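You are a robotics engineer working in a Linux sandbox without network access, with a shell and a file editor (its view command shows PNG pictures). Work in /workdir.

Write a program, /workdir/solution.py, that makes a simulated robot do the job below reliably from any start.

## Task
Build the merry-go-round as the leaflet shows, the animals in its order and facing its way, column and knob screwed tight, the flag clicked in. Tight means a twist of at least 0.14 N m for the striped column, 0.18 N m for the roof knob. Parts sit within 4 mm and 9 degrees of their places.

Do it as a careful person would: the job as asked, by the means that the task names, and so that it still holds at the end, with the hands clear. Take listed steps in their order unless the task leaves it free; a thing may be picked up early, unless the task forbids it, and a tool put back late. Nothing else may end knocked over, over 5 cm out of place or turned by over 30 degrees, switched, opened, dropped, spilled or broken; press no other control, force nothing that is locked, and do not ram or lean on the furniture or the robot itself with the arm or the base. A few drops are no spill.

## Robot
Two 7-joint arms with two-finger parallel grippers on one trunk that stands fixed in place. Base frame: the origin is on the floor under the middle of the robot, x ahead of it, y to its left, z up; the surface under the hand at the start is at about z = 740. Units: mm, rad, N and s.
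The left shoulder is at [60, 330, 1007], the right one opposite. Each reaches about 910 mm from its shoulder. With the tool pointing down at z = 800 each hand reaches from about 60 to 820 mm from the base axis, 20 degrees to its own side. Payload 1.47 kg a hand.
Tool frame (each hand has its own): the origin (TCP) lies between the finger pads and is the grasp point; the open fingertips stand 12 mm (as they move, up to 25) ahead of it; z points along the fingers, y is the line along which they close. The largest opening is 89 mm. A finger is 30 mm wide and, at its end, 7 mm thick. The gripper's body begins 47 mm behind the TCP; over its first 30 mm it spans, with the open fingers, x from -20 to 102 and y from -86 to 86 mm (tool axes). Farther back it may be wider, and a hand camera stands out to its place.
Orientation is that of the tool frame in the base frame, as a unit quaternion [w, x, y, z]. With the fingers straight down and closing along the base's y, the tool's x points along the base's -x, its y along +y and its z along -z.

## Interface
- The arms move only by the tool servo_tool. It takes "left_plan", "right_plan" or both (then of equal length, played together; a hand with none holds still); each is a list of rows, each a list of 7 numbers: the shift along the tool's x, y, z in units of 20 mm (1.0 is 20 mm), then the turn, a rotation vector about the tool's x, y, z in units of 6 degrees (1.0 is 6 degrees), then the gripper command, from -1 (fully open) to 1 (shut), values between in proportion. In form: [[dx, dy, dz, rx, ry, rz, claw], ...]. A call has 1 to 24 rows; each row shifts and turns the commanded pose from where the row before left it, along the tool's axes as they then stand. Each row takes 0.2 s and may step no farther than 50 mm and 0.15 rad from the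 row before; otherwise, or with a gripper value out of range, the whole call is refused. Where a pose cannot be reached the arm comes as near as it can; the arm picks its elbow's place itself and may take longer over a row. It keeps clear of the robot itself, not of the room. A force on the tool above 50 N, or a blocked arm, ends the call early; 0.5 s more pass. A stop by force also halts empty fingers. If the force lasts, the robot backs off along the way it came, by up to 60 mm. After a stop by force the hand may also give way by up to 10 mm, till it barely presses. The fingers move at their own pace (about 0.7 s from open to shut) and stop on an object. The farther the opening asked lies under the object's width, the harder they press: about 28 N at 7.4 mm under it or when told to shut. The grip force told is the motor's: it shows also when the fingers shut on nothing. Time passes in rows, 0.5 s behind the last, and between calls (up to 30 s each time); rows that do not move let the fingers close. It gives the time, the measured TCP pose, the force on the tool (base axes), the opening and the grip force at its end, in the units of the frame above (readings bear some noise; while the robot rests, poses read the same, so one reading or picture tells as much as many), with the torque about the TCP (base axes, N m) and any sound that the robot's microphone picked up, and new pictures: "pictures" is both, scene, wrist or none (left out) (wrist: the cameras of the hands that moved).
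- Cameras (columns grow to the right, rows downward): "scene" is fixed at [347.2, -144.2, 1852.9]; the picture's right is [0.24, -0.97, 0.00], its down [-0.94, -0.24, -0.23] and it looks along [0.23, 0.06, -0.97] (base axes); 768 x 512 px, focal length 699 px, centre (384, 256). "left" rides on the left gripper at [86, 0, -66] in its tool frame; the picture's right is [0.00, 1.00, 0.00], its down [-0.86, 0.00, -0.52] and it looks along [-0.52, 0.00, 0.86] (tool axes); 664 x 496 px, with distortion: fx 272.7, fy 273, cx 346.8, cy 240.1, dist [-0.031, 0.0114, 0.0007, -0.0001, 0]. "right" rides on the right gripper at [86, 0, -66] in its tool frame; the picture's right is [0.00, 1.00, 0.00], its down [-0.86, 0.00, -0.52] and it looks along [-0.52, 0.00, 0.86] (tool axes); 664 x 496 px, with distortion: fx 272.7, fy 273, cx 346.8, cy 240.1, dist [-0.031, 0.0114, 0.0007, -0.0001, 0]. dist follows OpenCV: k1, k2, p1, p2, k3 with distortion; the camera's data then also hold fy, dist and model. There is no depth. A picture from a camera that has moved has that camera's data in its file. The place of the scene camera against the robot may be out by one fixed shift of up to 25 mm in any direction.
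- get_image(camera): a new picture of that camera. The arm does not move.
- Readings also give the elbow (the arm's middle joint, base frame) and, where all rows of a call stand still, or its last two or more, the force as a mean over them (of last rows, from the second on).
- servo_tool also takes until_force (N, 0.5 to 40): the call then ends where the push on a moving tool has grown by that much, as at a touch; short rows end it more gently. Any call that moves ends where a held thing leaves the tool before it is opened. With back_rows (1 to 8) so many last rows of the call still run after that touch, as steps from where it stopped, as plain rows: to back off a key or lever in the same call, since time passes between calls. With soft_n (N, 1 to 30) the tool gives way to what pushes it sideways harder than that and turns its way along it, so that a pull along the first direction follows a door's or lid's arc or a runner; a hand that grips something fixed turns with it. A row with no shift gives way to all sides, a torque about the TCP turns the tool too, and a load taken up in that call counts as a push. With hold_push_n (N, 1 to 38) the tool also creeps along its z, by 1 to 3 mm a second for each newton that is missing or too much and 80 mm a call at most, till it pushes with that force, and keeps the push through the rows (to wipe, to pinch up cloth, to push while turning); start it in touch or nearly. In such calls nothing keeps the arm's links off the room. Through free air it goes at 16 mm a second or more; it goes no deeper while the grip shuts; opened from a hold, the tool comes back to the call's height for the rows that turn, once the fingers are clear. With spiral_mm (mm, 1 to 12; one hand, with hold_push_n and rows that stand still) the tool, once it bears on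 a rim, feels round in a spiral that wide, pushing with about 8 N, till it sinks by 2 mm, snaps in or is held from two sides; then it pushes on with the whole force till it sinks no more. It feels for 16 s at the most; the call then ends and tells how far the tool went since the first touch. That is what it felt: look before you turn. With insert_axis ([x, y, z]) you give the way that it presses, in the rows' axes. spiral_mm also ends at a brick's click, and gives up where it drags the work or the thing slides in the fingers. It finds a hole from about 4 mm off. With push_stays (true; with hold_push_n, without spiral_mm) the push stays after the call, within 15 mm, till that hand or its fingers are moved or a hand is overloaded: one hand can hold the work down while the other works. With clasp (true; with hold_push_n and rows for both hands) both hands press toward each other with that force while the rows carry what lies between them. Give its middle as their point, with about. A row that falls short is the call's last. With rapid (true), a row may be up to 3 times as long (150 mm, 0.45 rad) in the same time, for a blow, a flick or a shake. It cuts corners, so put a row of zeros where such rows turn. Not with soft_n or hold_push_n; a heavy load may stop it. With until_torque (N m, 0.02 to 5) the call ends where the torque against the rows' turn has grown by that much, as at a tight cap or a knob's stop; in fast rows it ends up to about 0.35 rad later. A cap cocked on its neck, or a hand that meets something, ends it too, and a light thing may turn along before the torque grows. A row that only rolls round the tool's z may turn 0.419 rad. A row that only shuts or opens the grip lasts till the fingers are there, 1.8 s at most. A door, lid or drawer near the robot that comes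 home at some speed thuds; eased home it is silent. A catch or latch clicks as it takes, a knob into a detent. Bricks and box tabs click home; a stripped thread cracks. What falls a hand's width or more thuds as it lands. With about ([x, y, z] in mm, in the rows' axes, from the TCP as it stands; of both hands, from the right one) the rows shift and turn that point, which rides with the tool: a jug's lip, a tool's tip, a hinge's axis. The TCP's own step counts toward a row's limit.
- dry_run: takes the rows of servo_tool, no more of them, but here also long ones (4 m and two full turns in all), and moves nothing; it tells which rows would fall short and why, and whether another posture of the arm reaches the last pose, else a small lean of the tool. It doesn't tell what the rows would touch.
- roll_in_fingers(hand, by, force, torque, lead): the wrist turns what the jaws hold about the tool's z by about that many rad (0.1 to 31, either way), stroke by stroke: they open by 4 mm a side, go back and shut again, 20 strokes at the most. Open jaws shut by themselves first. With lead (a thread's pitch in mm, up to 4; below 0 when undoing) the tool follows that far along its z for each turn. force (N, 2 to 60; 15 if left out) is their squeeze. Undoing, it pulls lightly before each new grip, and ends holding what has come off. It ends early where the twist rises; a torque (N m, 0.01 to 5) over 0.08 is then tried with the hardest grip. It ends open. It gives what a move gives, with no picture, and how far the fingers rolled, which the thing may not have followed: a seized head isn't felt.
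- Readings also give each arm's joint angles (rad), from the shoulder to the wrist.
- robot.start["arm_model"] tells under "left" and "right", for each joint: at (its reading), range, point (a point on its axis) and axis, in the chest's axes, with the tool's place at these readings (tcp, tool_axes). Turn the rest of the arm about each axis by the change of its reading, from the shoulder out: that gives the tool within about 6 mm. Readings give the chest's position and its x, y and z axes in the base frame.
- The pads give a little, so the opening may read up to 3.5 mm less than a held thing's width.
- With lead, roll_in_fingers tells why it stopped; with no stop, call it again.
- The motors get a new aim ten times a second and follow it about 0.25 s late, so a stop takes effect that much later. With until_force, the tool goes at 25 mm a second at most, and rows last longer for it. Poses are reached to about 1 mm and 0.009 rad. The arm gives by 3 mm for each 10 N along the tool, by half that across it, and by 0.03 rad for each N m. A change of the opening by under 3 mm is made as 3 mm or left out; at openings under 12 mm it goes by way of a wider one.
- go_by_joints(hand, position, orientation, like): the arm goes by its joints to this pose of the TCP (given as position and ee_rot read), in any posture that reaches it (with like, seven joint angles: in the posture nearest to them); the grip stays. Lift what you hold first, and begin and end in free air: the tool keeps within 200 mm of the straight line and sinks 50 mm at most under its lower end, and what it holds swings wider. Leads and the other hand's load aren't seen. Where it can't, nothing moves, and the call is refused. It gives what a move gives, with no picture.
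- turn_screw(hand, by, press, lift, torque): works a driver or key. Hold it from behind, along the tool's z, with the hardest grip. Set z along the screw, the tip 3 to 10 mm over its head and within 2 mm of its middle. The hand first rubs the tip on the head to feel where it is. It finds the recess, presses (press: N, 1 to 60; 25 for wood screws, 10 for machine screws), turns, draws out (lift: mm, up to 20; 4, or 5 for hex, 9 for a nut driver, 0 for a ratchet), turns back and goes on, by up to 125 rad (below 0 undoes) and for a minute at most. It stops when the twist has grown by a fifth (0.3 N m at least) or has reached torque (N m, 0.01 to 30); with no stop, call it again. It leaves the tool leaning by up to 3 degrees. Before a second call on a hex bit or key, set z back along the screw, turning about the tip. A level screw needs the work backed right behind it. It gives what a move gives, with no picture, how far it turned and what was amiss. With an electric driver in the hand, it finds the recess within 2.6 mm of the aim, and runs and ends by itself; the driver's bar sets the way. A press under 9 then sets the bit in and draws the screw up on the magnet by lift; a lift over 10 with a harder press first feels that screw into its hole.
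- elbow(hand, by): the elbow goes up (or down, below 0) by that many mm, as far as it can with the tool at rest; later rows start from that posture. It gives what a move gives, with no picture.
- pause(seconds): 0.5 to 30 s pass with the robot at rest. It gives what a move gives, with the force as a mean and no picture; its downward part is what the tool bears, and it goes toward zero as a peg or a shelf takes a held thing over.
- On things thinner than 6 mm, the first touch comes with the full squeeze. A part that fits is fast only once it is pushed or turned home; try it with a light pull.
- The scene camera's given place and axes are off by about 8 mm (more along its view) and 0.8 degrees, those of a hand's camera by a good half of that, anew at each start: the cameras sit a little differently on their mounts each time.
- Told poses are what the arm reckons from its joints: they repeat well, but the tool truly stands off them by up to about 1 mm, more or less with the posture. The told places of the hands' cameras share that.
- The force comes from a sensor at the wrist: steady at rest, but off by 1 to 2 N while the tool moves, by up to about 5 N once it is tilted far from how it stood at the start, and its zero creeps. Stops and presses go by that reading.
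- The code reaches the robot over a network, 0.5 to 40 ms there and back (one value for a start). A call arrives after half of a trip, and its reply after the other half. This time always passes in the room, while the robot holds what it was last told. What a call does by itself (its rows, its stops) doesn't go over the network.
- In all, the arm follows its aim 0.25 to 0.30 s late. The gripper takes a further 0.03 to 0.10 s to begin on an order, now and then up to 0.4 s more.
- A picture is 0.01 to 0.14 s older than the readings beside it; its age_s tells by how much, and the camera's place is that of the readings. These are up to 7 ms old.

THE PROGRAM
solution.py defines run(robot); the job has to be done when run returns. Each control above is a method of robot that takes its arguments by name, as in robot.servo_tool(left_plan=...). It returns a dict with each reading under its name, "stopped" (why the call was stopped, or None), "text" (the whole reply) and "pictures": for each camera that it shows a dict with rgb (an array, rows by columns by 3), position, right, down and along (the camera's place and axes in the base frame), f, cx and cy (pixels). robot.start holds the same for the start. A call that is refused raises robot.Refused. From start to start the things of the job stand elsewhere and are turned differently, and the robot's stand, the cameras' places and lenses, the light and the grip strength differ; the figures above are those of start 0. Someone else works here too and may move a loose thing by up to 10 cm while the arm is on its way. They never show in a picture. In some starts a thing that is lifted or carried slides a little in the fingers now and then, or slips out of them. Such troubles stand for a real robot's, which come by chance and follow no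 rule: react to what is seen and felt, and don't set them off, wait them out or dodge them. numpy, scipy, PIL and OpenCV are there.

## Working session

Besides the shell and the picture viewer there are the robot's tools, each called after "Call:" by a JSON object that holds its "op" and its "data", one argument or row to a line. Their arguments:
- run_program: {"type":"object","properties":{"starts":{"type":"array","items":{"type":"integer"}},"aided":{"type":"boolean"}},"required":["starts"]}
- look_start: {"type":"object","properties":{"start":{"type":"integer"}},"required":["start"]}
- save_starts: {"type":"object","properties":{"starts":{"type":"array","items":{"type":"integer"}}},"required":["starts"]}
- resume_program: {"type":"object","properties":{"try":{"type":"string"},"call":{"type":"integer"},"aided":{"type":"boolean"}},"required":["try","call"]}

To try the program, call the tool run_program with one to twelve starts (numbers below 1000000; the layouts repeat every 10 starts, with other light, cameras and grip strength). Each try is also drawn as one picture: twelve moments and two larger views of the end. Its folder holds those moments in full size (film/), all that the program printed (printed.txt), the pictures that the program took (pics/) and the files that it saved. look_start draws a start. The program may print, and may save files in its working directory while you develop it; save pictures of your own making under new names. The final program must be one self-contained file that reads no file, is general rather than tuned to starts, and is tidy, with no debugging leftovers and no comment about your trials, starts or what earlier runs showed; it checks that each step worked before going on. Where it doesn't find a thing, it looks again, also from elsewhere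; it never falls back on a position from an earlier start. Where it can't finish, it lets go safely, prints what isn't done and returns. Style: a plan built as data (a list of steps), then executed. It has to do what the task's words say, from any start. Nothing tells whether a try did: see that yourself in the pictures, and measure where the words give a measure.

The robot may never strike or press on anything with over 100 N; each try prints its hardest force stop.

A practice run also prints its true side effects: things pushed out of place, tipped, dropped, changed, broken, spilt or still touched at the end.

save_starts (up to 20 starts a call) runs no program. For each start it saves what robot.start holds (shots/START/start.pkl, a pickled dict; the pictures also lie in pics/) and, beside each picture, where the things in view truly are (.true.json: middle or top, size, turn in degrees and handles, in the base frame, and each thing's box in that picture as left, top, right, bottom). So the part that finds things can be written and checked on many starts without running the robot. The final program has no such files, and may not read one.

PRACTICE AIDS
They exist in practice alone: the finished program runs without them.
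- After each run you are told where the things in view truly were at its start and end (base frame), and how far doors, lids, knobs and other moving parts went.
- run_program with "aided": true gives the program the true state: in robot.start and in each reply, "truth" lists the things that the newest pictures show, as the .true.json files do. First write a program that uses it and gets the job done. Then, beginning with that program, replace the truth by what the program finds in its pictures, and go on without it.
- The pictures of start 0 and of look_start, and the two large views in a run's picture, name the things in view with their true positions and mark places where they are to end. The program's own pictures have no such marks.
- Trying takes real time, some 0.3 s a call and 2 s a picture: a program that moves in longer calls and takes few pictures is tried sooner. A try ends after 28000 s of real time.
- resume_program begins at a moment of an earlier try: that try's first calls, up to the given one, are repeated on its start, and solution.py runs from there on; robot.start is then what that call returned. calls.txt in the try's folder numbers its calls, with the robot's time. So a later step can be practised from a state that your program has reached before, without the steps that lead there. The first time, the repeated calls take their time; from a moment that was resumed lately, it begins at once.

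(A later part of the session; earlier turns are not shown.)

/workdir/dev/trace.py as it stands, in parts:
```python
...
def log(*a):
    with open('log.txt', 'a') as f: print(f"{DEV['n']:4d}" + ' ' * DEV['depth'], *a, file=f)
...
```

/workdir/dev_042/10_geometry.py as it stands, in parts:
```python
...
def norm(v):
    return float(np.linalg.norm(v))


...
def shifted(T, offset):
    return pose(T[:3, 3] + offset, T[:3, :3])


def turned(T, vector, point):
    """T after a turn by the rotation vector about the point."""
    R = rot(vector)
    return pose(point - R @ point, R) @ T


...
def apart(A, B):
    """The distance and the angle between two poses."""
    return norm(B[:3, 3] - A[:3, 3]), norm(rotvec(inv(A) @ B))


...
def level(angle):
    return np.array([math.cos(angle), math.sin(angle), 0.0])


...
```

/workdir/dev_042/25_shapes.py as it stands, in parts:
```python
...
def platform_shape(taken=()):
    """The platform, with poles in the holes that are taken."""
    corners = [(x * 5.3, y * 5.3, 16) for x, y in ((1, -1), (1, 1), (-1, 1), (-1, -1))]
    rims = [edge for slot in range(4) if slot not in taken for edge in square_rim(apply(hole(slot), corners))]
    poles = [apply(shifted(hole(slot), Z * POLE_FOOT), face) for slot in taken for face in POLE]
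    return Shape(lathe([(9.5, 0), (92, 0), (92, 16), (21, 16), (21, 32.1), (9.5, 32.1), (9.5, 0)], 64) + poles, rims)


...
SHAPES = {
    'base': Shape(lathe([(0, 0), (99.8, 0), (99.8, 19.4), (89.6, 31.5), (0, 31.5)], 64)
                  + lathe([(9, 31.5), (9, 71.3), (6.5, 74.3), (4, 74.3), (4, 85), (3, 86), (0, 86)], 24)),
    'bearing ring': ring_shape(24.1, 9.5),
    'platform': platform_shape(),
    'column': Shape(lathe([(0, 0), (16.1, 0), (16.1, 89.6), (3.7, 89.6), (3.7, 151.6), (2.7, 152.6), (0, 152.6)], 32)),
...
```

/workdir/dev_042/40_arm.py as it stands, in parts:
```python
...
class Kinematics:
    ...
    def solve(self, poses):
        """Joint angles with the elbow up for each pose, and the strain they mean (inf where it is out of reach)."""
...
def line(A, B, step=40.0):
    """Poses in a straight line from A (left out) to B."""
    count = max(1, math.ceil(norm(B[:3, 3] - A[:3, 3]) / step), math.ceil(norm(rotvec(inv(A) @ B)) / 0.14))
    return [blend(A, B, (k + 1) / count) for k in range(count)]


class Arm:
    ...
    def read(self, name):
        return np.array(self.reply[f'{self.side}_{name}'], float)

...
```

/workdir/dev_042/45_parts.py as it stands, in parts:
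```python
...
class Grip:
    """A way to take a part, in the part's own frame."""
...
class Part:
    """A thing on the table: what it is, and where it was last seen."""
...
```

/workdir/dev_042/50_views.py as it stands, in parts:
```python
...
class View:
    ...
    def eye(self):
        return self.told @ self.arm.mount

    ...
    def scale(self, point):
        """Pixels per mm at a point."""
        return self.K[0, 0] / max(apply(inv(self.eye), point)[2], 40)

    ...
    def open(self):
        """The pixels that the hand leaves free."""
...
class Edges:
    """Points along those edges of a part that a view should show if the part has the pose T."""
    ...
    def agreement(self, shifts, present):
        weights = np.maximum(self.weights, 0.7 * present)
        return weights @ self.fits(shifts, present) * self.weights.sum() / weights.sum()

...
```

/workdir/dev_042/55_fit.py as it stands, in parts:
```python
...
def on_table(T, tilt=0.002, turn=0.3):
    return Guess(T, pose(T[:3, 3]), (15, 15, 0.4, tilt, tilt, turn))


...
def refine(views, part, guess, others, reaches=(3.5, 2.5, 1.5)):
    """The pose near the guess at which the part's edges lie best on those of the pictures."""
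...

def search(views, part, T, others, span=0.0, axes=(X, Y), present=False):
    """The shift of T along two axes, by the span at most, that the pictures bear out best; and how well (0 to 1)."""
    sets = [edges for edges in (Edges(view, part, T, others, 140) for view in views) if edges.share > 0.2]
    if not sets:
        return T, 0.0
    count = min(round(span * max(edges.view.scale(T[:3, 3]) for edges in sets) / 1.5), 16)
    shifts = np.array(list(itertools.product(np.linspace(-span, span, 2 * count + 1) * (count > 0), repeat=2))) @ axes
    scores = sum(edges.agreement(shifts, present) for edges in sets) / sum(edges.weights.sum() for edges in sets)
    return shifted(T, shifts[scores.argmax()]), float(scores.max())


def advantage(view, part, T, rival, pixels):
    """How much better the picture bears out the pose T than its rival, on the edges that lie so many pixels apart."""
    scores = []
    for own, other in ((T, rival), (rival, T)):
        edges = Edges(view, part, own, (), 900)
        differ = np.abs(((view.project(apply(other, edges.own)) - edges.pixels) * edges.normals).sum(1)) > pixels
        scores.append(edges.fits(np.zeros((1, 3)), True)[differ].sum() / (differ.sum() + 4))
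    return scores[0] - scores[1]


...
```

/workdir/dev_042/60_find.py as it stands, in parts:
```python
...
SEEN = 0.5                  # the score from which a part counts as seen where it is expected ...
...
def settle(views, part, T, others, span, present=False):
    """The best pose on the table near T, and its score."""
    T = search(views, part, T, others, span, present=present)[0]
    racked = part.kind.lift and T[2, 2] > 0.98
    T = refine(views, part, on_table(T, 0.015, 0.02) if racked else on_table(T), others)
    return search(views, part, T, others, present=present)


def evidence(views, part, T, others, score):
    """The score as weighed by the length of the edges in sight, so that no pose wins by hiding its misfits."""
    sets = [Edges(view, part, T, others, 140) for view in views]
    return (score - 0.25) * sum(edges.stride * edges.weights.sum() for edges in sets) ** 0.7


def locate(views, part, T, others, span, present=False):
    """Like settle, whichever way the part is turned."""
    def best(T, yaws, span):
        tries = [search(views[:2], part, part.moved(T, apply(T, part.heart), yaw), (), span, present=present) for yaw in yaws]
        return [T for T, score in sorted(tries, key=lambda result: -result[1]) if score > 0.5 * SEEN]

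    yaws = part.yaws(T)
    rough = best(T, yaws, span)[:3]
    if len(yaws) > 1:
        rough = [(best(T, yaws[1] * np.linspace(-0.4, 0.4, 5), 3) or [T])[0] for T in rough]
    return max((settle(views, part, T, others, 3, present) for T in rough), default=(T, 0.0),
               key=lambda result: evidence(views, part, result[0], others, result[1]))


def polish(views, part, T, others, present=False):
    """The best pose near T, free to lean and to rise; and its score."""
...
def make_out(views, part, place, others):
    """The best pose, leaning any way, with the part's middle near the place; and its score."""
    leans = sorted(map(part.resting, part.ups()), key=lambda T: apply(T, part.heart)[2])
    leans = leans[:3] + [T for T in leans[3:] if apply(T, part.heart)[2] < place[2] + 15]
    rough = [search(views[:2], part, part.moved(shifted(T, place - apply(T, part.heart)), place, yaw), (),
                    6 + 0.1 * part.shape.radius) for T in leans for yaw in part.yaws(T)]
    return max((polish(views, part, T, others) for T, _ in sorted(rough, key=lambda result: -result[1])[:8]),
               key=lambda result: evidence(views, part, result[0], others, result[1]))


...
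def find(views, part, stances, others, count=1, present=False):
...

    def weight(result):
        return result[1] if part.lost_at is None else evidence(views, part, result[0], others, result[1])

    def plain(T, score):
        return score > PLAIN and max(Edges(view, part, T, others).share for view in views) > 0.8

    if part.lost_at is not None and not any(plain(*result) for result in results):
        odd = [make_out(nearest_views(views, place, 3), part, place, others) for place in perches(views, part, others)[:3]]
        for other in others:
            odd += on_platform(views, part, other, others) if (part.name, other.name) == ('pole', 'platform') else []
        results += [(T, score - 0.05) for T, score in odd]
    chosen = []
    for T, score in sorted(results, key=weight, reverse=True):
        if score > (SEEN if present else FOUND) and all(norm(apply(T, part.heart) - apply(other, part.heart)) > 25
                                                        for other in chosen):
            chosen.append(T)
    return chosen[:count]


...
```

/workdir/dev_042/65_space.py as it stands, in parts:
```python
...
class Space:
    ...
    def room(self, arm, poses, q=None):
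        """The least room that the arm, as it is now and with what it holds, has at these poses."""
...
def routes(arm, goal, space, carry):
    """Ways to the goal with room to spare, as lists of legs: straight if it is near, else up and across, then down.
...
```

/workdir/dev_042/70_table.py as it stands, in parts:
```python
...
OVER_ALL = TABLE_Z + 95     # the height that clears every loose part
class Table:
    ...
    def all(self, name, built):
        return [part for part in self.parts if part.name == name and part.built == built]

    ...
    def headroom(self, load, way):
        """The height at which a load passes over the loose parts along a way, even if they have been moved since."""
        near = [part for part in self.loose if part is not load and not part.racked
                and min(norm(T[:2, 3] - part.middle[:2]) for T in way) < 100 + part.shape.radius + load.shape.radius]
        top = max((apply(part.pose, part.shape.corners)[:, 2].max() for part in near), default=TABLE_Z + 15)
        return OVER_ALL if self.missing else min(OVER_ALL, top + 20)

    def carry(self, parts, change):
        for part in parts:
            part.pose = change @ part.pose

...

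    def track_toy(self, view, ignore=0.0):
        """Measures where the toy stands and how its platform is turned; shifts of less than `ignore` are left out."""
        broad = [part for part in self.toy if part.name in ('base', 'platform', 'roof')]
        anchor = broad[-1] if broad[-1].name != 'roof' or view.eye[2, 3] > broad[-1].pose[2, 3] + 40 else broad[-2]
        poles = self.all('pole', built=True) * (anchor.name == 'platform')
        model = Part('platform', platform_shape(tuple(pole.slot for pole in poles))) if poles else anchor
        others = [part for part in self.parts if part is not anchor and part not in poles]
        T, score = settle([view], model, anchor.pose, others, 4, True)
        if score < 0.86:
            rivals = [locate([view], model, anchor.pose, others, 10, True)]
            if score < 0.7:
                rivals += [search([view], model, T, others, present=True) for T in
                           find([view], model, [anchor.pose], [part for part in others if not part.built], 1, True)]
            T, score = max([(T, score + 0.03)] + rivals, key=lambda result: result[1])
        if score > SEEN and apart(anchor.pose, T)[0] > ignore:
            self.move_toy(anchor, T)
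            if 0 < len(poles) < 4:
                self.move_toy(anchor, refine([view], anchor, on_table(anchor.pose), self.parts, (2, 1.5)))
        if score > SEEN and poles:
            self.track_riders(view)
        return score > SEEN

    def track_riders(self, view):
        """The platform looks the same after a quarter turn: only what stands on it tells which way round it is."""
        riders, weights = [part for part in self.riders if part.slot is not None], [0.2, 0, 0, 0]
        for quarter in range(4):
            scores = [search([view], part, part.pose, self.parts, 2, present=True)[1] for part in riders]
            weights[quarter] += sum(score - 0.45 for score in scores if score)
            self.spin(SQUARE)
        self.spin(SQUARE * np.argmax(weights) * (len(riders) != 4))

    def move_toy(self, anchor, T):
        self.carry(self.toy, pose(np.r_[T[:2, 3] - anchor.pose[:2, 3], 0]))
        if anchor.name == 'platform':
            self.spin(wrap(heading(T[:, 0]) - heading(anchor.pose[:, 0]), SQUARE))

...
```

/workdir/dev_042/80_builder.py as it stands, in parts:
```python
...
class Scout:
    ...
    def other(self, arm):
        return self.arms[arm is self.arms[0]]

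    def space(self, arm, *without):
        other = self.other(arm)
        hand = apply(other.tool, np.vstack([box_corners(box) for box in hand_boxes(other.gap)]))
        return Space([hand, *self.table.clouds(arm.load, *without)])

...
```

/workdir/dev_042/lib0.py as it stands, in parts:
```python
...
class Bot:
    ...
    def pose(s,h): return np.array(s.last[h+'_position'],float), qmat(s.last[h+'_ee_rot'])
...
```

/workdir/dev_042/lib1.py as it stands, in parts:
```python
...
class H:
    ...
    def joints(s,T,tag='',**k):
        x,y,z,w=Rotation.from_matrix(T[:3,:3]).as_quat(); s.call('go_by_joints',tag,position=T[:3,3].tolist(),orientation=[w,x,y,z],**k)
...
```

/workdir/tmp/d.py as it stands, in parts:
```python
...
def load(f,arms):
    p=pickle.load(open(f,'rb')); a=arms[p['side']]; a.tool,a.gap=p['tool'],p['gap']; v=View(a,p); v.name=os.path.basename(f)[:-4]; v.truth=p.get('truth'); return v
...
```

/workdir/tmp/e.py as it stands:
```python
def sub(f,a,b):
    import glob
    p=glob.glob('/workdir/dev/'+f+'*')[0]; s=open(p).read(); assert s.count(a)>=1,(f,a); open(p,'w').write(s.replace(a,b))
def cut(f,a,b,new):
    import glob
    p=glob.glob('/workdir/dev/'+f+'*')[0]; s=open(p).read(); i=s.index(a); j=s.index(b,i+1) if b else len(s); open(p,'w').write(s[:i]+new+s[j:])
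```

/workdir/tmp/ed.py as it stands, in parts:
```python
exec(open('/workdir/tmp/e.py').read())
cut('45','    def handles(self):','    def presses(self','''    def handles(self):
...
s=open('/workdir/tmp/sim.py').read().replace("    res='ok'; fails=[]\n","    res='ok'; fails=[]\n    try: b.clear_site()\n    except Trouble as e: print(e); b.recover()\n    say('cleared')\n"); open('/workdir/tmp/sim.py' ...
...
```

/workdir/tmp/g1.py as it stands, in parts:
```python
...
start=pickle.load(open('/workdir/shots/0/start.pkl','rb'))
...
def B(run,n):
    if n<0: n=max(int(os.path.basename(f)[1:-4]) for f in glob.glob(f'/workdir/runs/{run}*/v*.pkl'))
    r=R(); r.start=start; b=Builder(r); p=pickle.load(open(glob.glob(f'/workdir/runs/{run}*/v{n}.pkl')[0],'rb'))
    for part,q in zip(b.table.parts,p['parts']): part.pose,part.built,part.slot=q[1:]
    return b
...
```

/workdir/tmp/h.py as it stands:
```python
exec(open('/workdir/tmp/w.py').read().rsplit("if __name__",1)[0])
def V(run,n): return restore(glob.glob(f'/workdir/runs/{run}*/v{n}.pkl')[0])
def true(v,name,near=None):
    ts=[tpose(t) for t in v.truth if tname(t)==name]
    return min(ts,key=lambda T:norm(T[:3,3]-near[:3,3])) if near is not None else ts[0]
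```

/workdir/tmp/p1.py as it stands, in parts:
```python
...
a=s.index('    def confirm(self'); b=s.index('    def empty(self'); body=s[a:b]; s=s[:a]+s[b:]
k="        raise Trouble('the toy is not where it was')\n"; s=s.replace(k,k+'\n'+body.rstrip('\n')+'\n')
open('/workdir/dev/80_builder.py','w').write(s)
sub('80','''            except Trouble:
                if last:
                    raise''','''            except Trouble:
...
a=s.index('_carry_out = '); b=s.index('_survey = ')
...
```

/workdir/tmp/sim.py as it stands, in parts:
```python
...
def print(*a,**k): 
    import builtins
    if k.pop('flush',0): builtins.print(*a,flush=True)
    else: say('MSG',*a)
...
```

View /workdir/tmp/a.png

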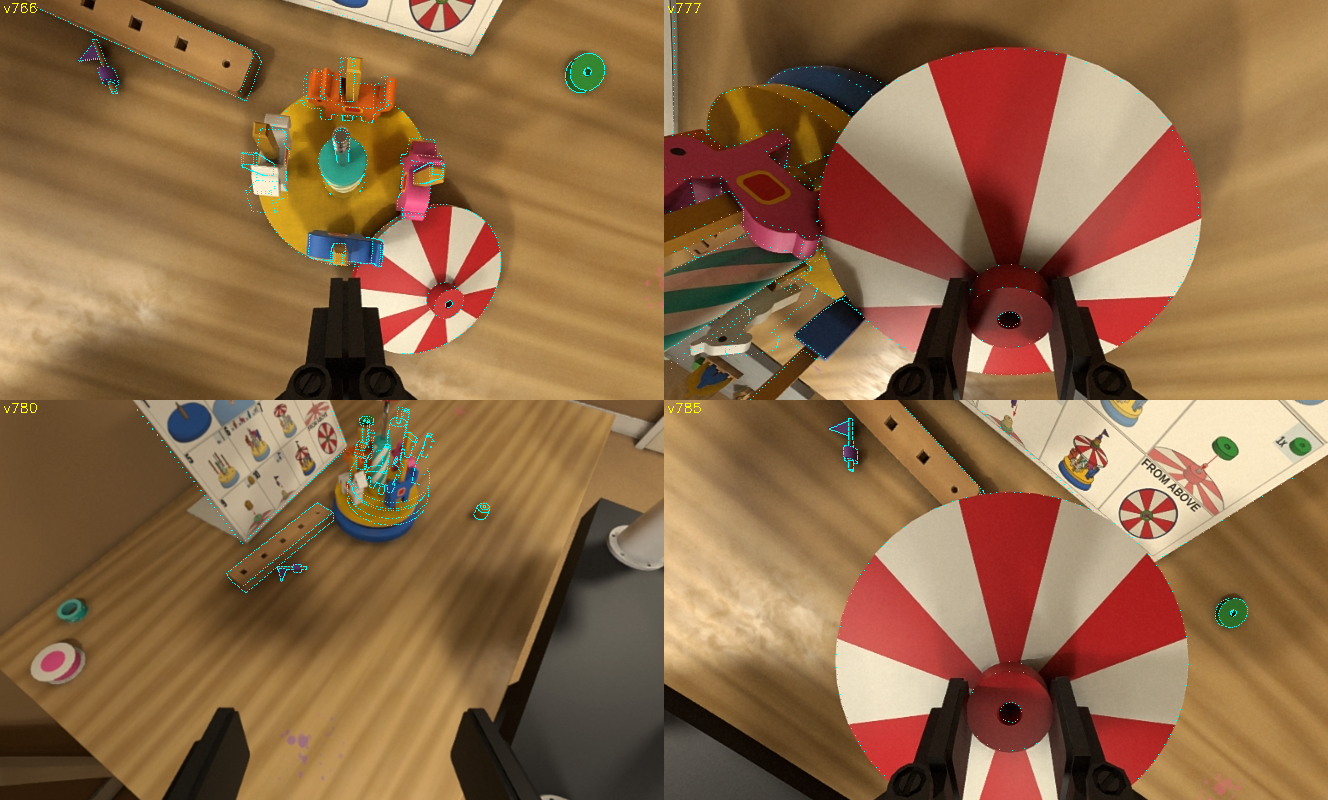

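```bash
cd /workdir && export OMP_NUM_THREADS=1; grep -h "track_toy.*False" runs/04[02]_*/log.txt runs/036_*/log.txt | cut -c1-120 | head -30; grep -h "track_toy" runs/04[02]_*/log.txt runs/036_*/log.txt | wc -l
grep "track_toy" runs/0[34]*/log.txt | python3 -c "
import sys,re
n=0
for l in sys.stdin:
    m=re.search(r'off \[(.*?)\]',l)
    if m and max(abs(float(x)) for x in m[1].split())>4 and 'True' in l: print(l.strip()[:150]); n+=1
    if n>14: break"
cat > tmp/k1.py <<'E'
exec(open('/workdir/tmp/g1.py').read().rsplit("if __name__",1)[0])
b=B('042_start99',554); a=b.arms[1]; np.set_printoptions(precision=2,suppress=True)
print(start['arm_model']['left']['range']); print(a.joints.solve([a.home]))
E
python3 tmp/k1.py; awk '$1>=540 && $1<=566' runs/042_start99/log.txt | cut -c1-260
```

```text
 272  track_toy v272 -> False platform off [-69.8 -54.6   0.2] yaw -36 tilt 0/0.1
 780  track_toy v780 -> False platform off [  1.6 -68.2   0.2] yaw 34 tilt 0/0.1
 784  track_toy v784 -> False platform off [  1.6 -68.2   0.2] yaw 34 tilt 0/0.1
 852  track_toy v852 -> False platform off [  1.6 -69.2  -0.8] yaw 36 tilt 0/0.1
 855   track_toy v855 -> False platform off [  1.6 -69.2  -0.8] yaw 36 tilt 0/0.1
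 858   track_toy v858 -> False platform off [  1.6 -69.2  -0.8] yaw 36 tilt 0/0.1
 862   track_toy v862 -> False platform off [  1.6 -69.2  -0.8] yaw 36 tilt 0/0.1
 865   track_toy v865 -> False platform off [  1.6 -69.2  -0.8] yaw 36 tilt 0/0.1
 866  track_toy v866 -> False platform off [  1.6 -69.2  -0.8] yaw 36 tilt 0/0.1
 869   track_toy v869 -> False platform off [  1.6 -69.2  -0.8] yaw 36 tilt 0/0.1
 872   track_toy v872 -> False platform off [  1.6 -69.2  -0.8] yaw 36 tilt 0/0.1
 876   track_toy v876 -> False platform off [  1.6 -69.2  -0.8] yaw 36 tilt 0/0.1
 881   track_toy v881 -> False platform off [  1.6 -69.2  -0.8] yaw 36 tilt 0/0.1
 882  track_toy v882 -> False platform off [  1.6 -69.2  -0.8] yaw 36 tilt 0/0.1
 885   track_toy v885 -> False platform off [  1.6 -69.2  -0.8] yaw 36 tilt 0/0.1
 888   track_toy v888 -> False platform off [  1.6 -69.2  -0.8] yaw 36 tilt 0/0.1
 892   track_toy v892 -> False platform off [  1.6 -69.2  -0.8] yaw 36 tilt 0/0.1
 897   track_toy v897 -> False platform off [  1.6 -69.2  -0.8] yaw 36 tilt 0/0.1
 898  track_toy v898 -> False platform off [  1.6 -69.2  -0.8] yaw 36 tilt 0/0.1
 901   track_toy v901 -> False platform off [  1.6 -69.2  -0.8] yaw 36 tilt 0/0.1
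 906   track_toy v906 -> False platform off [  1.6 -69.2  -0.8] yaw 36 tilt 0/0.1
 910   track_toy v910 -> False platform off [  1.6 -69.2  -0.8] yaw 36 tilt 0/0.1
 915   track_toy v915 -> False platform off [  1.6 -69.2  -0.8] yaw 36 tilt 0/0.1
 916  track_toy v916 -> False platform off [  1.6 -69.2  -0.8] yaw 36 tilt 0/0.1
 919   track_toy v919 -> False platform off [  1.6 -69.2  -0.8] yaw 36 tilt 0/0.1
 923   track_toy v923 -> False platform off [  1.6 -69.2  -0.8] yaw 36 tilt 0/0.1
 927   track_toy v927 -> False platform off [  1.6 -69.2  -0.8] yaw 36 tilt 0/0.1
 932   track_toy v932 -> False platform off [  1.6 -69.2  -0.8] yaw 36 tilt 0/0.1
 933  track_toy v933 -> False platform off [  1.6 -69.2  -0.8] yaw 36 tilt 0/0.1
 936   track_toy v936 -> False platform off [  1.6 -69.2  -0.8] yaw 36 tilt 0/0.1
995
runs/034_start36/log.txt: 612   track_toy v612 -> True platform off [  8.4   2.6 -10.7] yaw -0 tilt 8/0.1
[[-3.05433, 3.05433], [-2.02458, 2.05949], [-3.05433, 3.05433], [-0.05236, 3.15905], [-3.05433, 3.05433], [-1.65806, 3.10669], [-3.05433, 3.05433]]
(array([[-0.67, -0.54, -0.14,  2.39,  0.85,  1.57, -1.92]]), array([0.42]))
 541  track_toy v541 -> True platform off [ 1.  -0.2  0. ] yaw -0 tilt 0/0.0
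 541 arrange [72] rabbit -> 3.0 L (20, 0, 36, 0, 14) site(pole,0) spin 0 
 541 pick L rabbit (20, 0, 36, 0, 14)
 544  elbow l 120 [-0.1 -0.2 -0.6  2.6 -1.3  0.1  0.8]
 545  elbow l 121 [-0.1 -0.2 -0.6  2.6 -1.3  0.1  0.8]
 547  relocate v547 rabbit -> True rabbit off [-0.6 -0.4 -0.5] yaw -1 tilt 0/0.0
 549  relocate v549 rabbit -> True rabbit off [-0.2 -0.7 -0.2] yaw -1 tilt 0/0.1
 553 line_up L site(pole,0)
 554  ?? SLID rabbit [ 2.6 -0.2 -0.6] down is [-0.6  0.2  0.8] tilt 14
 554  track_load v554 -> (1.69,0.01) rabbit off [-0.9 -0.4 -0.4] yaw 0 tilt 14/13.9
 554  lookout v554 site(pole,0) -> [569 -28 911]z[ 4  5 -8]x[5 6 6] 
 557  servo l [662.6 201.1 914.1] F [ 0.4  0.9 -0.9] gap 20.1 left hand out of reach, approached as far as the arm can: row 8 (row 8: joint 7 at its end (1 is at the shoulder); short by 6.0 mm and 0.0 rad)
 558  dry left hand would fall short: row 1 (row 1: joint 7 at its end (1 is at the shoulder); short by 20.0 mm and 0.0 rad; another posture of the arm reaches the last pose)
 561  dry left hand would fall short: row 4 (row 4: joint 6, 7 at its end (1 is at the shoulder); short by 28.0 mm and 0.0 rad; another posture of the arm reaches the last pose)
 564  travel failed L [ 545  226 1092]z[ 3  0 -9]x[9 3 3] [569 -28 911]z[ 4  5 -8]x[5 6 6] [ 1.   0.9 -1.8  1.3 -2.  -1.6  2.9] the left arm cannot do that: it found no way there; nothing moved
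 564  !! Trouble the left arm cannot do that: it found no way there; nothing moved
 564 line_up L site(pole,0)
 565  track_load v565 -> (0.92,0.00) rabbit off [0.3 0.1 0.8] yaw 0 tilt 19/19.7
 565  lookout v565 site(pole,0) -> [569 -28 910]z[ 4  5 -8]x[5 6 6] 
 566  dry left hand would fall short: row 4, 5, 6, 7, 8, 9, 10, 11, 12, 13, 14, 15, 16 (row 4: joint 6, 7 at its end (1 is at the shoulder); short by 15.0 mm and 0.052 rad; another posture of the arm reaches th
```

```bash
cd /workdir && export OMP_NUM_THREADS=1; f=$(grep -l "v272 -> False" runs/0[34]*/log.txt); echo $f; awk '$1>=255 && $1<=300' $f | cut -c1-200; grep -c "track_toy.*False" runs/0[34]*/log.txt | grep -v ":0"; sed -n 770,782p runs/042_start97/calls.txt | cut -c1-200; cat runs/042_start97/printed.txt | tail -5
```

```text
runs/040_start79/log.txt
 255 confirm L column
 256  track_toy v256 -> True platform off [1.1 0.9 0.2] yaw 0 tilt 0/0.1
 256  track_upright v256 column -> 0.69 column off [1.2 0.3 0.5] yaw 0 tilt 0/0.1
 256 == step 3 pole t=558.8 cpu=72 pics=56
 256 arrange [192] pole -> 2.3 L (10, 90, 25, 0, 0) site(platform,3) spin 0 
 256 pick L pole (10, 90, 25, 0, 0)
 260  relocate v260 pole -> True pole off [0.8 1.8 0.1] yaw -0 tilt 0/0.4
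 262  relocate v262 pole -> True pole off [0.2 1.7 0.1] yaw -0 tilt 0/0.5
 266 line_up L site(platform,3)
 267  track_load v267 -> (0.49,0.00) pole off [0.1 2.1 0.3] yaw -0 tilt 0/0.3
 267  lookout v267 site(platform,3) -> [401 131 868]z[ 4 -2 -9]x[ 8 -3  4] 
 272  track_load v272 -> (0.41,0.00) pole off [1.1 0.6 0.7] yaw 0 tilt 0/0.1
 272  track_toy v272 -> False platform off [-69.8 -54.6   0.2] yaw -36 tilt 0/0.1
 272  inspect L platform
 276   track_toy v276 -> True platform off [0.9 0.4 0.2] yaw 0 tilt 0/0.1
 276   track_upright v276 platform -> 0.91 platform off [0.8 0.4 0.2] yaw 0 tilt 0/0.1
 280  track_load v280 -> (0.45,0.00) pole off [0.4 0.1 0.7] yaw 0 tilt 0/0.3
 280 enter L site(platform,3) pole
 284  sink L site(platform,3) 5.50 -> True h 3.0 F [ 0.  -0.5 -0.5]
 284 lower L site(platform,3)
 285  sink L site(platform,3) 0.50 -> True h 0.0 F [-0.8 -0.5  1.5]
 287 confirm L pole
 288  track_toy v288 -> True platform off [0.5 0.2 0.2] yaw -0 tilt 0/0.1
 288  track_upright v288 pole -> 0.69 pole off [ 1.1  0.6 -0.5] yaw -0 tilt 0/0.1
 288 == step 4 pole t=605.2 cpu=76 pics=63
 288 arrange [144] pole -> 2.3 L (10, 90, 25, 0, 0) site(platform,2) spin 0 
 288 pick L pole (10, 90, 25, 0, 0)
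 292  relocate v292 pole -> True pole off [ 0.9  1.6 -0. ] yaw -0 tilt 0/0.2
 294  relocate v294 pole -> True pole off [ 0.2  1.6 -0. ] yaw 0 tilt 0/0.4
 298 line_up L site(platform,2)
 299  track_load v299 -> (0.35,0.00) pole off [-0.2  0.8 -0.2] yaw 0 tilt 0/0.3
 299  lookout v299 site(platform,2) -> [570 268 869]z[ 1 -4 -9]x[ 2 -9  4] 
runs/030_start7/log.txt:2
runs/031_start2/log.txt:3
runs/031_start5/log.txt:2
runs/040_start79/log.txt:1
runs/042_start97/log.txt:32
770 1512.8 s get_image
771 1515.9 s servo_tool
772 1516.0 s get_image
773 1518.5 s servo_tool
774 1519.5 s servo_tool
775 1520.5 s servo_tool
776 1523.0 s servo_tool
777 1523.0 s get_image
778 1523.6 s dry_run
779 1528.8 s servo_tool
780 1528.8 s get_image
781 1529.4 s get_image
782 1529.7 s dry_run
Trouble: the toy is not where it was
Trouble: the toy is not where it was
Trouble: the toy is not where it was
Trouble: the toy is not where it was
not done: roof, crown ring, knob, flag
```

```bash
cd /workdir && export OMP_NUM_THREADS=1
cat > tmp/k2.py <<'E'
# k2.py RUN... : shift the believed toy, see whether track_toy finds it again
exec(open('/workdir/tmp/h.py').read())
import re
rng=np.random.default_rng(1)
for run in sys.argv[1:]:
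    d=glob.glob(f'/workdir/runs/{run}*')[0]; L=open(d+'/log.txt').read().split('\n'); out=[]; t0=time.time()
    for k,l in enumerate(L):
        m=re.search(r'track_toy v(\d+) -> True',l)
        if not m: continue
        kind='c' if 'confirm' in L[k-1] else 'i' if 'inspect' in L[k-1] else 'l' if f'track_load v{m[1]}' in L[k-1] else 'a' if 'track_upright' in L[k+1] else 'F'
        if kind in 'ca' and rng.random()<0.6: continue
        v,tab=V(run,m[1]); tab.track_toy(v); good=[p.pose.copy() for p in tab.toy]
        tab.carry(tab.toy,shifted(turned(np.eye(4),Z*rng.uniform(-.7,.7),tab['base'].pose[:3,3]),level(rng.uniform(0,7))*rng.uniform(25,100)))
        ok=tab.track_toy(v); err=max(norm(p.pose[:3,3]-T[:3,3]) for p,T in zip(tab.toy,good))
        out.append(f"{kind}{len(tab.toy)}"+('' if ok and err<3 else f'[v{m[1]} miss]' if not ok else f'[v{m[1]} WRONG {err:.0f}]'))
    print(run,' '.join(out),f'{(time.time()-t0)/len(out):.1f}s',flush=True)
E
(python3 tmp/k2.py 042_start90 042_start91 042_start92 > tmp/o1 2>&1 &  python3 tmp/k2.py 042_start96 042_start98 042_start97 > tmp/o2 2>&1; wait); cat tmp/o1 tmp/o2
```

```text
042_start90 l1 c2 i2 F2[v147 miss] l3 a4 c4 l4[v259 miss] l5[v286 WRONG 4] c6[v297 miss] l6 a7 F7 l7 l8 c9 l9 a10[v489 miss] F10[v496 miss] l10 c11 l11[v545 miss] c12[v559 miss] F12[v586 miss] l13[v611 WRONG 45] l14[v678 miss] c15[v695 WRONG 6] l15[v747 WRONG 29] 0.7s
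042_start91 l1 F2[v254 miss] l3 a4 l4[v370 miss] l5[v423 miss] c6 l6 l7 c8 i8 l8 c9 l9 c10[v564 miss] l10 c11[v672 miss] l11[v697 miss] a12 F12[v737 miss] l13[v763 miss] c14[v775 miss] l14[v793 WRONG 24] l15[v880 miss] a16[v905 WRONG 10] c16[v913 WRONG 20] 0.7s
042_start92 l1 c2 i2 F2[v188 WRONG 12] l3 l4[v266 miss] c5[v277 miss] l5[v292 miss] i6 l6 c7[v350 miss] l7[v365 miss] l8 a9 F9 l9[v532 miss] l10 c11[v581 miss] l11[v603 miss] c12[v616 miss] i12 F12[v634 miss] c13[v644 WRONG 13] l13[v704 miss] l14[v730 WRONG 5] l15[v787 miss] c16[v801 miss] 0.7s
042_start96 l1 c2 F2[v141 miss] l3 l4 l5[v309 miss] l6[v337 miss] a7[v503 miss] F7[v511 miss] a7[v516 miss] F7[v524 miss] l7[v540 miss] c8[v572 miss] l8 c9[v603 miss] l9 c10[v632 miss] l10 l11[v767 miss] a12[v788 miss] F12[v804 miss] l13[v829 miss] l14[v915 miss] l15[v949 WRONG 10] 0.7s
042_start98 l1 c2 a2 F2[v157 miss] l3 c4 a4 a4 l4 l5 c6[v355 miss] l6[v373 miss] i7 a7[v414 miss] F7[v423 miss] l7 l8 l9 l10 l11[v685 miss] c12[v698 miss] F12[v723 miss] c13[v733 miss] l13[v790 miss] l14[v816 WRONG 32] c15[v833 miss] l15[v849 miss] 0.6s
042_start97 l1 c2 i2 F2[v128 WRONG 21] l3[v248 WRONG 6] a4 l4[v291 miss] l5[v324 miss] i6 l6[v353 miss] c7 i7 F7 l7 i8 l8 a9 F9 l9 a10[v614 miss] F10[v621 miss] l10 c11[v656 miss] a11[v665 miss] F11[v674 miss] l11 i12[v766 miss] 0.8s
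```

```bash
cd /workdir && export OMP_NUM_THREADS=1; python3 - <<'E'
exec(open('tmp/e.py').read())
cut('55','def search(','def advantage(','''def best_shift(sets, span, axes=(X, Y), present=False):
    """The shift along two axes, by the span at most, that these sets of edges bear out best; and how well (0 to 1)."""
    if not sets:
        return 0 * X, 0.0
    count = min(round(span * max(edges.view.scale(edges.points.mean(0)) for edges in sets) / 1.5), 16)
    shifts = np.array(list(itertools.product(np.linspace(-span, span, 2 * count + 1) * (count > 0), repeat=2))) @ axes
    scores = sum(edges.agreement(shifts, present) for edges in sets) / sum(edges.weights.sum() for edges in sets)
    return shifts[scores.argmax()], float(scores.max())


def search(views, part, T, others, span=0.0, axes=(X, Y), present=False):
    """The pose T after the shift that the pictures bear out best, and its score."""
    sets = [edges for edges in (Edges(view, part, T, others, 140) for view in views) if edges.share > 0.2]
    shift, score = best_shift(sets, span, axes, present)
    return shifted(T, shift), score


''')
cut('70','    def track_toy(','    def track_riders(','''    def toy_shift(self, view):
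        """How far the toy has been shifted along the table, judged by its round parts."""
        def best(offset, span):
            self.carry(self.toy, pose(offset))
            others = [part for part in self.parts if part.slot is None]
            sets = [edges for edges in (Edges(view, part, part.pose, others, 140) for part in others if part.built) if edges]
            self.carry(self.toy, pose(-offset))
            shift, score = best_shift(sets, span, present=span < 10)
            return offset + shift, evidence(sets, score)

        tries = [best(np.r_[x, y, 0], 21) for x, y in itertools.product(range(-120, 121, 40), repeat=2)
                 if math.hypot(x, y) < 130]
        for count, span in ((6, 10), (3, 4)):
            tries = [best(offset, span) for offset, _ in sorted(tries, key=lambda result: -result[1])[:count]]
        return max(tries, key=lambda result: result[1])[0]

    def track_toy(self, view, ignore=0.0):
        """Measures where the toy stands and how its platform is turned; shifts of less than `ignore` are left out."""
        broad = [part for part in self.toy if part.broad]
        anchor = broad[-1] if broad[-1].name != 'roof' or view.eye[2, 3] > broad[-1].pose[2, 3] + 40 else broad[-2]
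        poles = self.all('pole', built=True) * (anchor.name == 'platform')
        model = Part('platform', platform_shape(tuple(pole.slot for pole in poles))) if poles else anchor
        others = [part for part in self.parts if part is not anchor and part not in poles]
        T, score = settle([view], model, anchor.pose, others, 4, True)
        if score < 0.86:
            shift = self.toy_shift(view)
            self.carry(self.toy, pose(shift))
            rival = locate([view], model, anchor.pose, others, 4, True)
            self.carry(self.toy, pose(-shift))
            T, score = max((T, score + 0.03), rival, key=lambda result: result[1])
        if score > SEEN and apart(anchor.pose, T)[0] > ignore:
            self.move_toy(anchor, T)
            if 0 < len(poles) < 4:
                self.move_toy(anchor, refine([view], anchor, on_table(anchor.pose), self.parts, (2, 1.5)))
        if score > SEEN and poles:
            self.track_riders(view)
        return score > SEEN

''')
cut('60','def evidence(','def locate(','''def evidence(sets, score):
    """The score as weighed by the length of the edges in sight, so that no pose wins by hiding its misfits."""
    return (score - 0.25) * sum(edges.stride * edges.weights.sum() for edges in sets) ** 0.7


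def ranked(views, part, others, results):
    """Poses with their scores, those with the most evidence first."""
    return sorted(results, key=lambda result: -evidence([Edges(view, part, result[0], others, 140) for view in views],
                                                        result[1]))


''')
sub('60','''    return max((settle(views, part, T, others, 3, present) for T in rough), default=(T, 0.0),
               key=lambda result: evidence(views, part, result[0], others, result[1]))''','''    return ranked(views, part, others, [settle(views, part, T, others, 3, present) for T in rough] or [(T, 0.0)])[0]''')
sub('60','''    return max((polish(views, part, T, others) for T, _ in sorted(rough, key=lambda result: -result[1])[:8]),
               key=lambda result: evidence(views, part, result[0], others, result[1]))''','''    rough.sort(key=lambda result: -result[1])
    return ranked(views, part, others, [polish(views, part, T, others) for T, _ in rough[:8]])[0]''')
cut('60','    def weight(result):','    def plain(','')
sub('60','''    chosen = []
    for T, score in sorted(results, key=weight, reverse=True):''','''    chosen, results = [], sorted(results, key=lambda result: -result[1])
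    for T, score in results if part.lost_at is None else ranked(views, part, others, results):''')
E
grep -n "broad" dev/*.py | head; python3 - <<'E'
import os; os.environ['UPTO']='89'
exec(open('/workdir/tmp/d.py').read())
print({k:round(s.radius) for k,s in SHAPES.items()})
E
sed -i 's/for p,T in zip(tab.toy,good))/for p,T in zip(tab.toy,good) if p.slot is None or len(good)<13)/' tmp/k2.py
(python3 tmp/k2.py 042_start90 042_start91 042_start92 > tmp/o1 2>&1 &  python3 tmp/k2.py 042_start96 042_start98 042_start97 > tmp/o2 2>&1; wait); cat tmp/o1 tmp/o2
```

```text
dev/45_parts.py:123:        self.broad = self.shape.radius > 90     # in a hand, it blocks the view of that hand's camera
dev/70_table.py:125:        broad = [part for part in self.toy if part.broad]
dev/70_table.py:126:        anchor = broad[-1] if broad[-1].name != 'roof' or view.eye[2, 3] > broad[-1].pose[2, 3] + 40 else broad[-2]
dev/80_builder.py:261:        lookout = self.lookout(view, site) if site.host and not arm.load.broad else None
dev/80_builder.py:400:                    if choice.part.broad:
dev/trace.py:130:            tilt = arm.aim[:3, 1] * rng.uniform(-0.25, 0.25) * (0.4 if arm.load.broad else 1)
{'base': 109, 'bearing ring': 24, 'platform': 93, 'column': 78, 'pole': 57, 'roof': 99, 'crown ring': 21, 'knob': 19, 'flag': 34, 'holder': 138, 'leaflet': 258, 'pony': 42, 'elephant': 44, 'rabbit': 43, 'lion': 43}
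042_start90 l1 c2 i2 F2 l3 a4 c4 l4 l5 c6 l6 a7 F7 l7 l8 c9 l9 a10 F10 l10 c11 l11 c12 F12 l13 l14 c15 l15 2.9s
042_start91 l1 F2 l3 a4 l4 l5 c6 l6 l7 c8 i8 l8 c9 l9 c10 l10 c11 l11 a12 F12 l13 c14 l14 l15 a16 c16 2.9s
042_start92 l1 c2 i2 F2 l3 l4 c5 l5 i6 l6 c7 l7 l8 a9 F9 l9 l10 c11 l11 c12 i12 F12 c13 l13 l14 l15 c16 3.3s
042_start96 l1 c2 F2 l3 l4 l5 l6 a7 F7 a7 F7 l7 c8 l8 c9 l9 c10 l10 l11 a12[v788 miss] F12 l13 l14 l15 3.0s
042_start98 l1 c2 a2 F2 l3 c4 a4 a4 l4 l5 c6 l6 i7 a7 F7 l7 l8 l9 l10 l11 c12 F12 c13 l13 l14 c15 l15 2.8s
042_start97 l1 c2 i2 F2 l3 a4 l4 l5 i6 l6 c7 i7 F7 l7 i8 l8 a9 F9 l9 a10 F10 l10 c11 a11 F11 l11 i12[v766 WRONG 4] 3.8s
```

```bash
cd /workdir && export OMP_NUM_THREADS=1; cat > tmp/k3.py <<'E'
import glob,pickle,os,sys,numpy as np
np.set_printoptions(suppress=True,precision=0)
N={'merry-go-round base': 'base', 'round platform': 'platform', 'square pole': 'pole', 'striped roof': 'roof', 'striped column': 'column', 'roof knob': 'knob', 'peg flag': 'flag'}
for d in sorted(sum((glob.glob(f'/workdir/runs/{r}*') for r in sys.argv[1:]),[])):
    ns=sorted(int(os.path.basename(f)[1:-4]) for f in glob.glob(d+'/v*.pkl')); last={}; touched=set(); tools={}
    for n in ns:
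        p=pickle.load(open(f'{d}/v{n}.pkl','rb')); tools[n]=p['tool'][:3,3]
        if p['load']: touched.add(p['load'][0])
        for t in p['truth'] or []:
            name=N.get(t['name'],t['name'].replace('wooden ',''))
            if name=='pole' or name in touched: continue
            c=np.array(t['centre'])
            if name in last and np.linalg.norm(c-last[name][0])>15:
                print(os.path.basename(d),name,last[name][0],'->',c,'yaw',round((t['yaw']-last[name][2]+180)%360-180),'views',last[name][1],n,'tcp',tools[last[name][1]],tools[n],p['load'] and p['load'][0])
            last[name]=(c,n,t['yaw'])
E
python3 tmp/k3.py 034 035 036 040 042
```

```text
034_start32 bearing ring [ 397. -479.  744.] -> [ 439. -549.  744.] yaw 0 views 91 93 tcp [ 399. -478.  849.] [ 399. -479.  795.] None
034_start36 roof [ 550. -263.  763.] -> [ 498. -294.  763.] yaw 0 views 485 494 tcp [ 550. -263.  829.] [448. -60. 992.] None
035_start54 knob [ 712. -341.  753.] -> [ 649. -277.  753.] yaw 2 views 659 661 tcp [ 712. -340.  851.] [ 712. -340.  797.] None
036_start63 bearing ring [ 631. -487.  744.] -> [ 695. -523.  744.] yaw -1 views 91 93 tcp [ 632. -487.  850.] [ 632. -488.  795.] None
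036_start64 knob [ 712. -341.  753.] -> [ 650. -372.  753.] yaw 2 views 640 642 tcp [ 713. -340.  853.] [ 712. -341.  798.] None
040_start77 platform [482.  76. 756.] -> [561.  28. 756.] yaw -1 views 124 126 tcp [484.  75. 868.] [483.  75. 812.] None
040_start78 flag [728. -66. 745.] -> [ 664. -260.  745.] yaw 27 views 768 780 tcp [738. -75. 797.] [ 594. -261.  948.] None
040_start79 base [530.  76. 783.] -> [601. 130. 783.] yaw 36 views 256 260 tcp [530.  77. 968.] [724. 308. 936.] None
042_start90 platform [399. 209. 756.] -> [395. 159. 756.] yaw 0 views 126 128 tcp [399. 209. 867.] [400. 208. 812.] None
042_start93 flag [433. -76. 745.] -> [395. -31. 745.] yaw -165 views 160 170 tcp [ 442. -209.  797.] [ 400. -106.  949.] None
042_start97 base [ 623. -164.  783.] -> [620. -96. 783.] yaw -21 views 777 780 tcp [ 524. -310.  852.] [ 380.  399. 1100.] None
042_start99 bearing ring [ 748. -104.  744.] -> [797. -22. 744.] yaw 1 views 92 94 tcp [ 736. -106.  851.] [ 748. -104.  797.] None
042_start99 knob [ 531. -114.  753.] -> [430. -10. 753.] yaw -87 views 1237 1248 tcp [ 538. -305.  823.] [ 506. -104.  948.] None
```

```bash
cd /workdir && export OMP_NUM_THREADS=1; cat > tmp/k4.py <<'E'
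exec(open('/workdir/tmp/g1.py').read().rsplit("if __name__",1)[0])
def setup(run,n):
    b=B(run,n); p=pickle.load(open(glob.glob(f'/workdir/runs/{run}*/v{n}.pkl')[0],'rb')); a=b.arms[p['side']=='left']
    for arm,T,gap in ((a,p['tool'],p['gap']),(b.other(a),b.other(a).home,88.9)):
        arm.reply={**arm.reply,f'{arm.side}_position':T[:3,3],f'{arm.side}_ee_rot':np.roll(Rotation.from_matrix(T[:3,:3]).as_quat(),1),f'{arm.side}_finger_gap':gap,f'{arm.side}_joint angles':arm.joints.solve([T])[0][0]}
        arm.aim,arm.opening=T,gap
    if p['load']:
        a.hold=p['load'][1]; a.grip=Grip(**p['load'][2]); a.load=min([q for q in b.table.parts if q.name==p['load'][0] and q.pose is not None],key=lambda q:norm(q.pose[:3,3]-(a.aim@a.hold)[:3,3]))
    return b,a
def toolat(run,n): return pickle.load(open(glob.glob(f'/workdir/runs/{run}*/v{n}.pkl')[0],'rb'))['tool']
if __name__=='__main__':
  for run,n,m in (('040_start79',256,260),('042_start97',777,781)):
    b,a=setup(run,n); sp=b.space(a); goal=toolat(run,m)
    carry=sorted({b.table.headroom(a.load,line(a.aim,goal)),OVER_ALL}) if a.load else []
    legs=next(routes(a,goal,sp,carry),None)
    if legs is None: print(run,'no route'); continue
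    way=[a.aim]+sum(legs,[])
    print(run,[(*T[:3,3].round().astype(int).tolist(),round(sp.room(a,[T]))) for T in way[:7]])
    print('  dense',[round(sp.room(a,[T])) for A,B in zip(way,way[1:]) for T in line(A,B,6)][:30])
E
python3 tmp/k4.py
```

```text
040_start79 [(530, 77, 968, 28), (530, 77, 1000, 30), (530, 77, 1032, 30), (530, 77, 1032, 30), (570, 104, 1029, 30), (608, 136, 1029, 30), (643, 173, 1029, 30)]
  dense [28, 28, 28, 28, 29, 30, 30, 30, 30, 30, 30, 30, 30, 30, 30, 30, 30, 30, 30, 30, 30, 30, 30, 30, 30, 30, 30, 30, 30, 30]
042_start97 [(524, -310, 852, 5), (524, -310, 873, 5), (524, -310, 873, 5), (533, -296, 874, 4), (542, -283, 878, 5), (550, -270, 885, 5), (559, -257, 895, 4)]
  dense [5, 5, 5, 5, 5, 5, 5, 4, 4, 4, 5, 4, 4, 5, 5, 4, 4, 4, 4, 5, 5, 4, 5, 5, 5, 5, 5, 5, 5, 4]
```

```bash
cd /workdir && export OMP_NUM_THREADS=1; head -12 tmp/d.py; awk '$1>=240 && $1<=260' runs/040_start79/log.txt | cut -c1-220; sed -n 255,261p runs/040_start79/calls.txt; diff dev_040/65_space.py dev/65_space.py | head -60; python3 tmp/w.py 040_start79 256 260
```

```text
# dev harness for offline vision work
import pickle,glob,sys,time,os,types
for f in sorted(glob.glob('/workdir/dev/[0-9][0-9]_*.py')):
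    if int(os.path.basename(f)[:2])<=int(os.environ.get('UPTO',69)): exec(compile(open(f).read(),f,'exec'))
class FakeArm:
    def __init__(s,side): s.side=side; s.mount=np.eye(4); s.gain=None; s.load=None
def load(f,arms):
    p=pickle.load(open(f,'rb')); a=arms[p['side']]; a.tool,a.gap=p['tool'],p['gap']; v=View(a,p); v.name=os.path.basename(f)[:-4]; v.truth=p.get('truth'); return v
NAMES={'merry-go-round base':'base','round platform':'platform','square pole':'pole','striped roof':'roof','striped column':'column','roof knob':'knob','peg flag':'flag'}
def tname(t): return NAMES.get(t['name'],t['name'].replace('wooden ',''))
def tpose(t):
    n=tname(t); y=rad(t['yaw']); R=rot(Z*y); sh=SHAPES[n]
 240   track_toy v240 -> True platform off [1.2 1.  0.2] yaw -0 tilt 0/0.1
 240   track_upright v240 column -> 0.83 column off [0.6 0.7 0.5] yaw 0 tilt 0/0.1
 245  track_toy v245 -> True platform off [1.7 0.8 0.2] yaw -0 tilt 0/0.1
 245  track_upright v245 column -> 0.68 column off [1.6 0.3 0.5] yaw 0 tilt 0/0.1
 247  track_toy v247 -> True platform off [1.4 0.9 0.2] yaw -0 tilt 0/0.1
 247  track_upright v247 column -> 0.70 column off [1.3 0.3 0.5] yaw 0 tilt 0/0.1
 250 servo l [531.7  76.4 925.8] F [-1.3  0.3 -0.2] gap 45.6 stopped in row 12 (left hand): touch
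 251 servo l [531.4  76.2 927.2] F [-0.4 -0.3 -0.7] gap 45.6 
 251 turn_tight L column column
 252  roll_ l [530.5  76.5 923.6] F [-0.2 -0.2 -0.9] gap 47.7 fingers rolled: 18.675 | strokes: 7
 253  roll_ l [530.4  76.9 922.6] F [-1.  -0.1 -0.5] gap 47.7 fingers rolled: 6.318 | strokes: 6 | stopped: the twist at the wrist rose to the torque asked for
 255 confirm L column
 256  track_toy v256 -> True platform off [1.1 0.9 0.2] yaw 0 tilt 0/0.1
 256  track_upright v256 column -> 0.69 column off [1.2 0.3 0.5] yaw 0 tilt 0/0.1
 256 == step 3 pole t=558.8 cpu=72 pics=56
 256 arrange [192] pole -> 2.3 L (10, 90, 25, 0, 0) site(platform,3) spin 0 
 256 pick L pole (10, 90, 25, 0, 0)
 260  relocate v260 pole -> True pole off [0.8 1.8 0.1] yaw -0 tilt 0/0.4
255 558.8 s servo_tool
256 558.8 s get_image
257 560.7 s dry_run
258 564.3 s servo_tool
259 565.4 s servo_tool
260 565.5 s get_image
261 568.5 s servo_tool
7d6
< LOW_CARRY = 835                             # a load is carried this low where there is room, since it may slip
14a14,19
> def depths(outline, points):
>     """How deep, seen from above, each of the points lies inside the convex hull of an outline."""
>     sides = ConvexHull(outline).equations
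>     return -(points[:, :2] @ sides[:, :2].T + sides[:, 2]).max(1)
> 
> 
79,80c84,88
< def routes(arm, goal, space):
<     """Ways to the goal with room to spare, as lists of legs: straight if it is near, else up and across, then down."""
---
> def routes(arm, goal, space, carry):
>     """Ways to the goal with room to spare, as lists of legs: straight if it is near, else up and across, then down.
> 
>     A load may slip, so it sets out at one of the low heights in `carry` if there is room for that.
>     """
87c95
<     for low, high in [(LOW_CARRY, floor) for floor in FLOORS[:3]] * bool(arm.load) + list(zip(FLOORS, FLOORS)):
---
>     for low, high in [*itertools.product(carry, (*carry[:1], *FLOORS[:3])), *zip(FLOORS, FLOORS)]:
```

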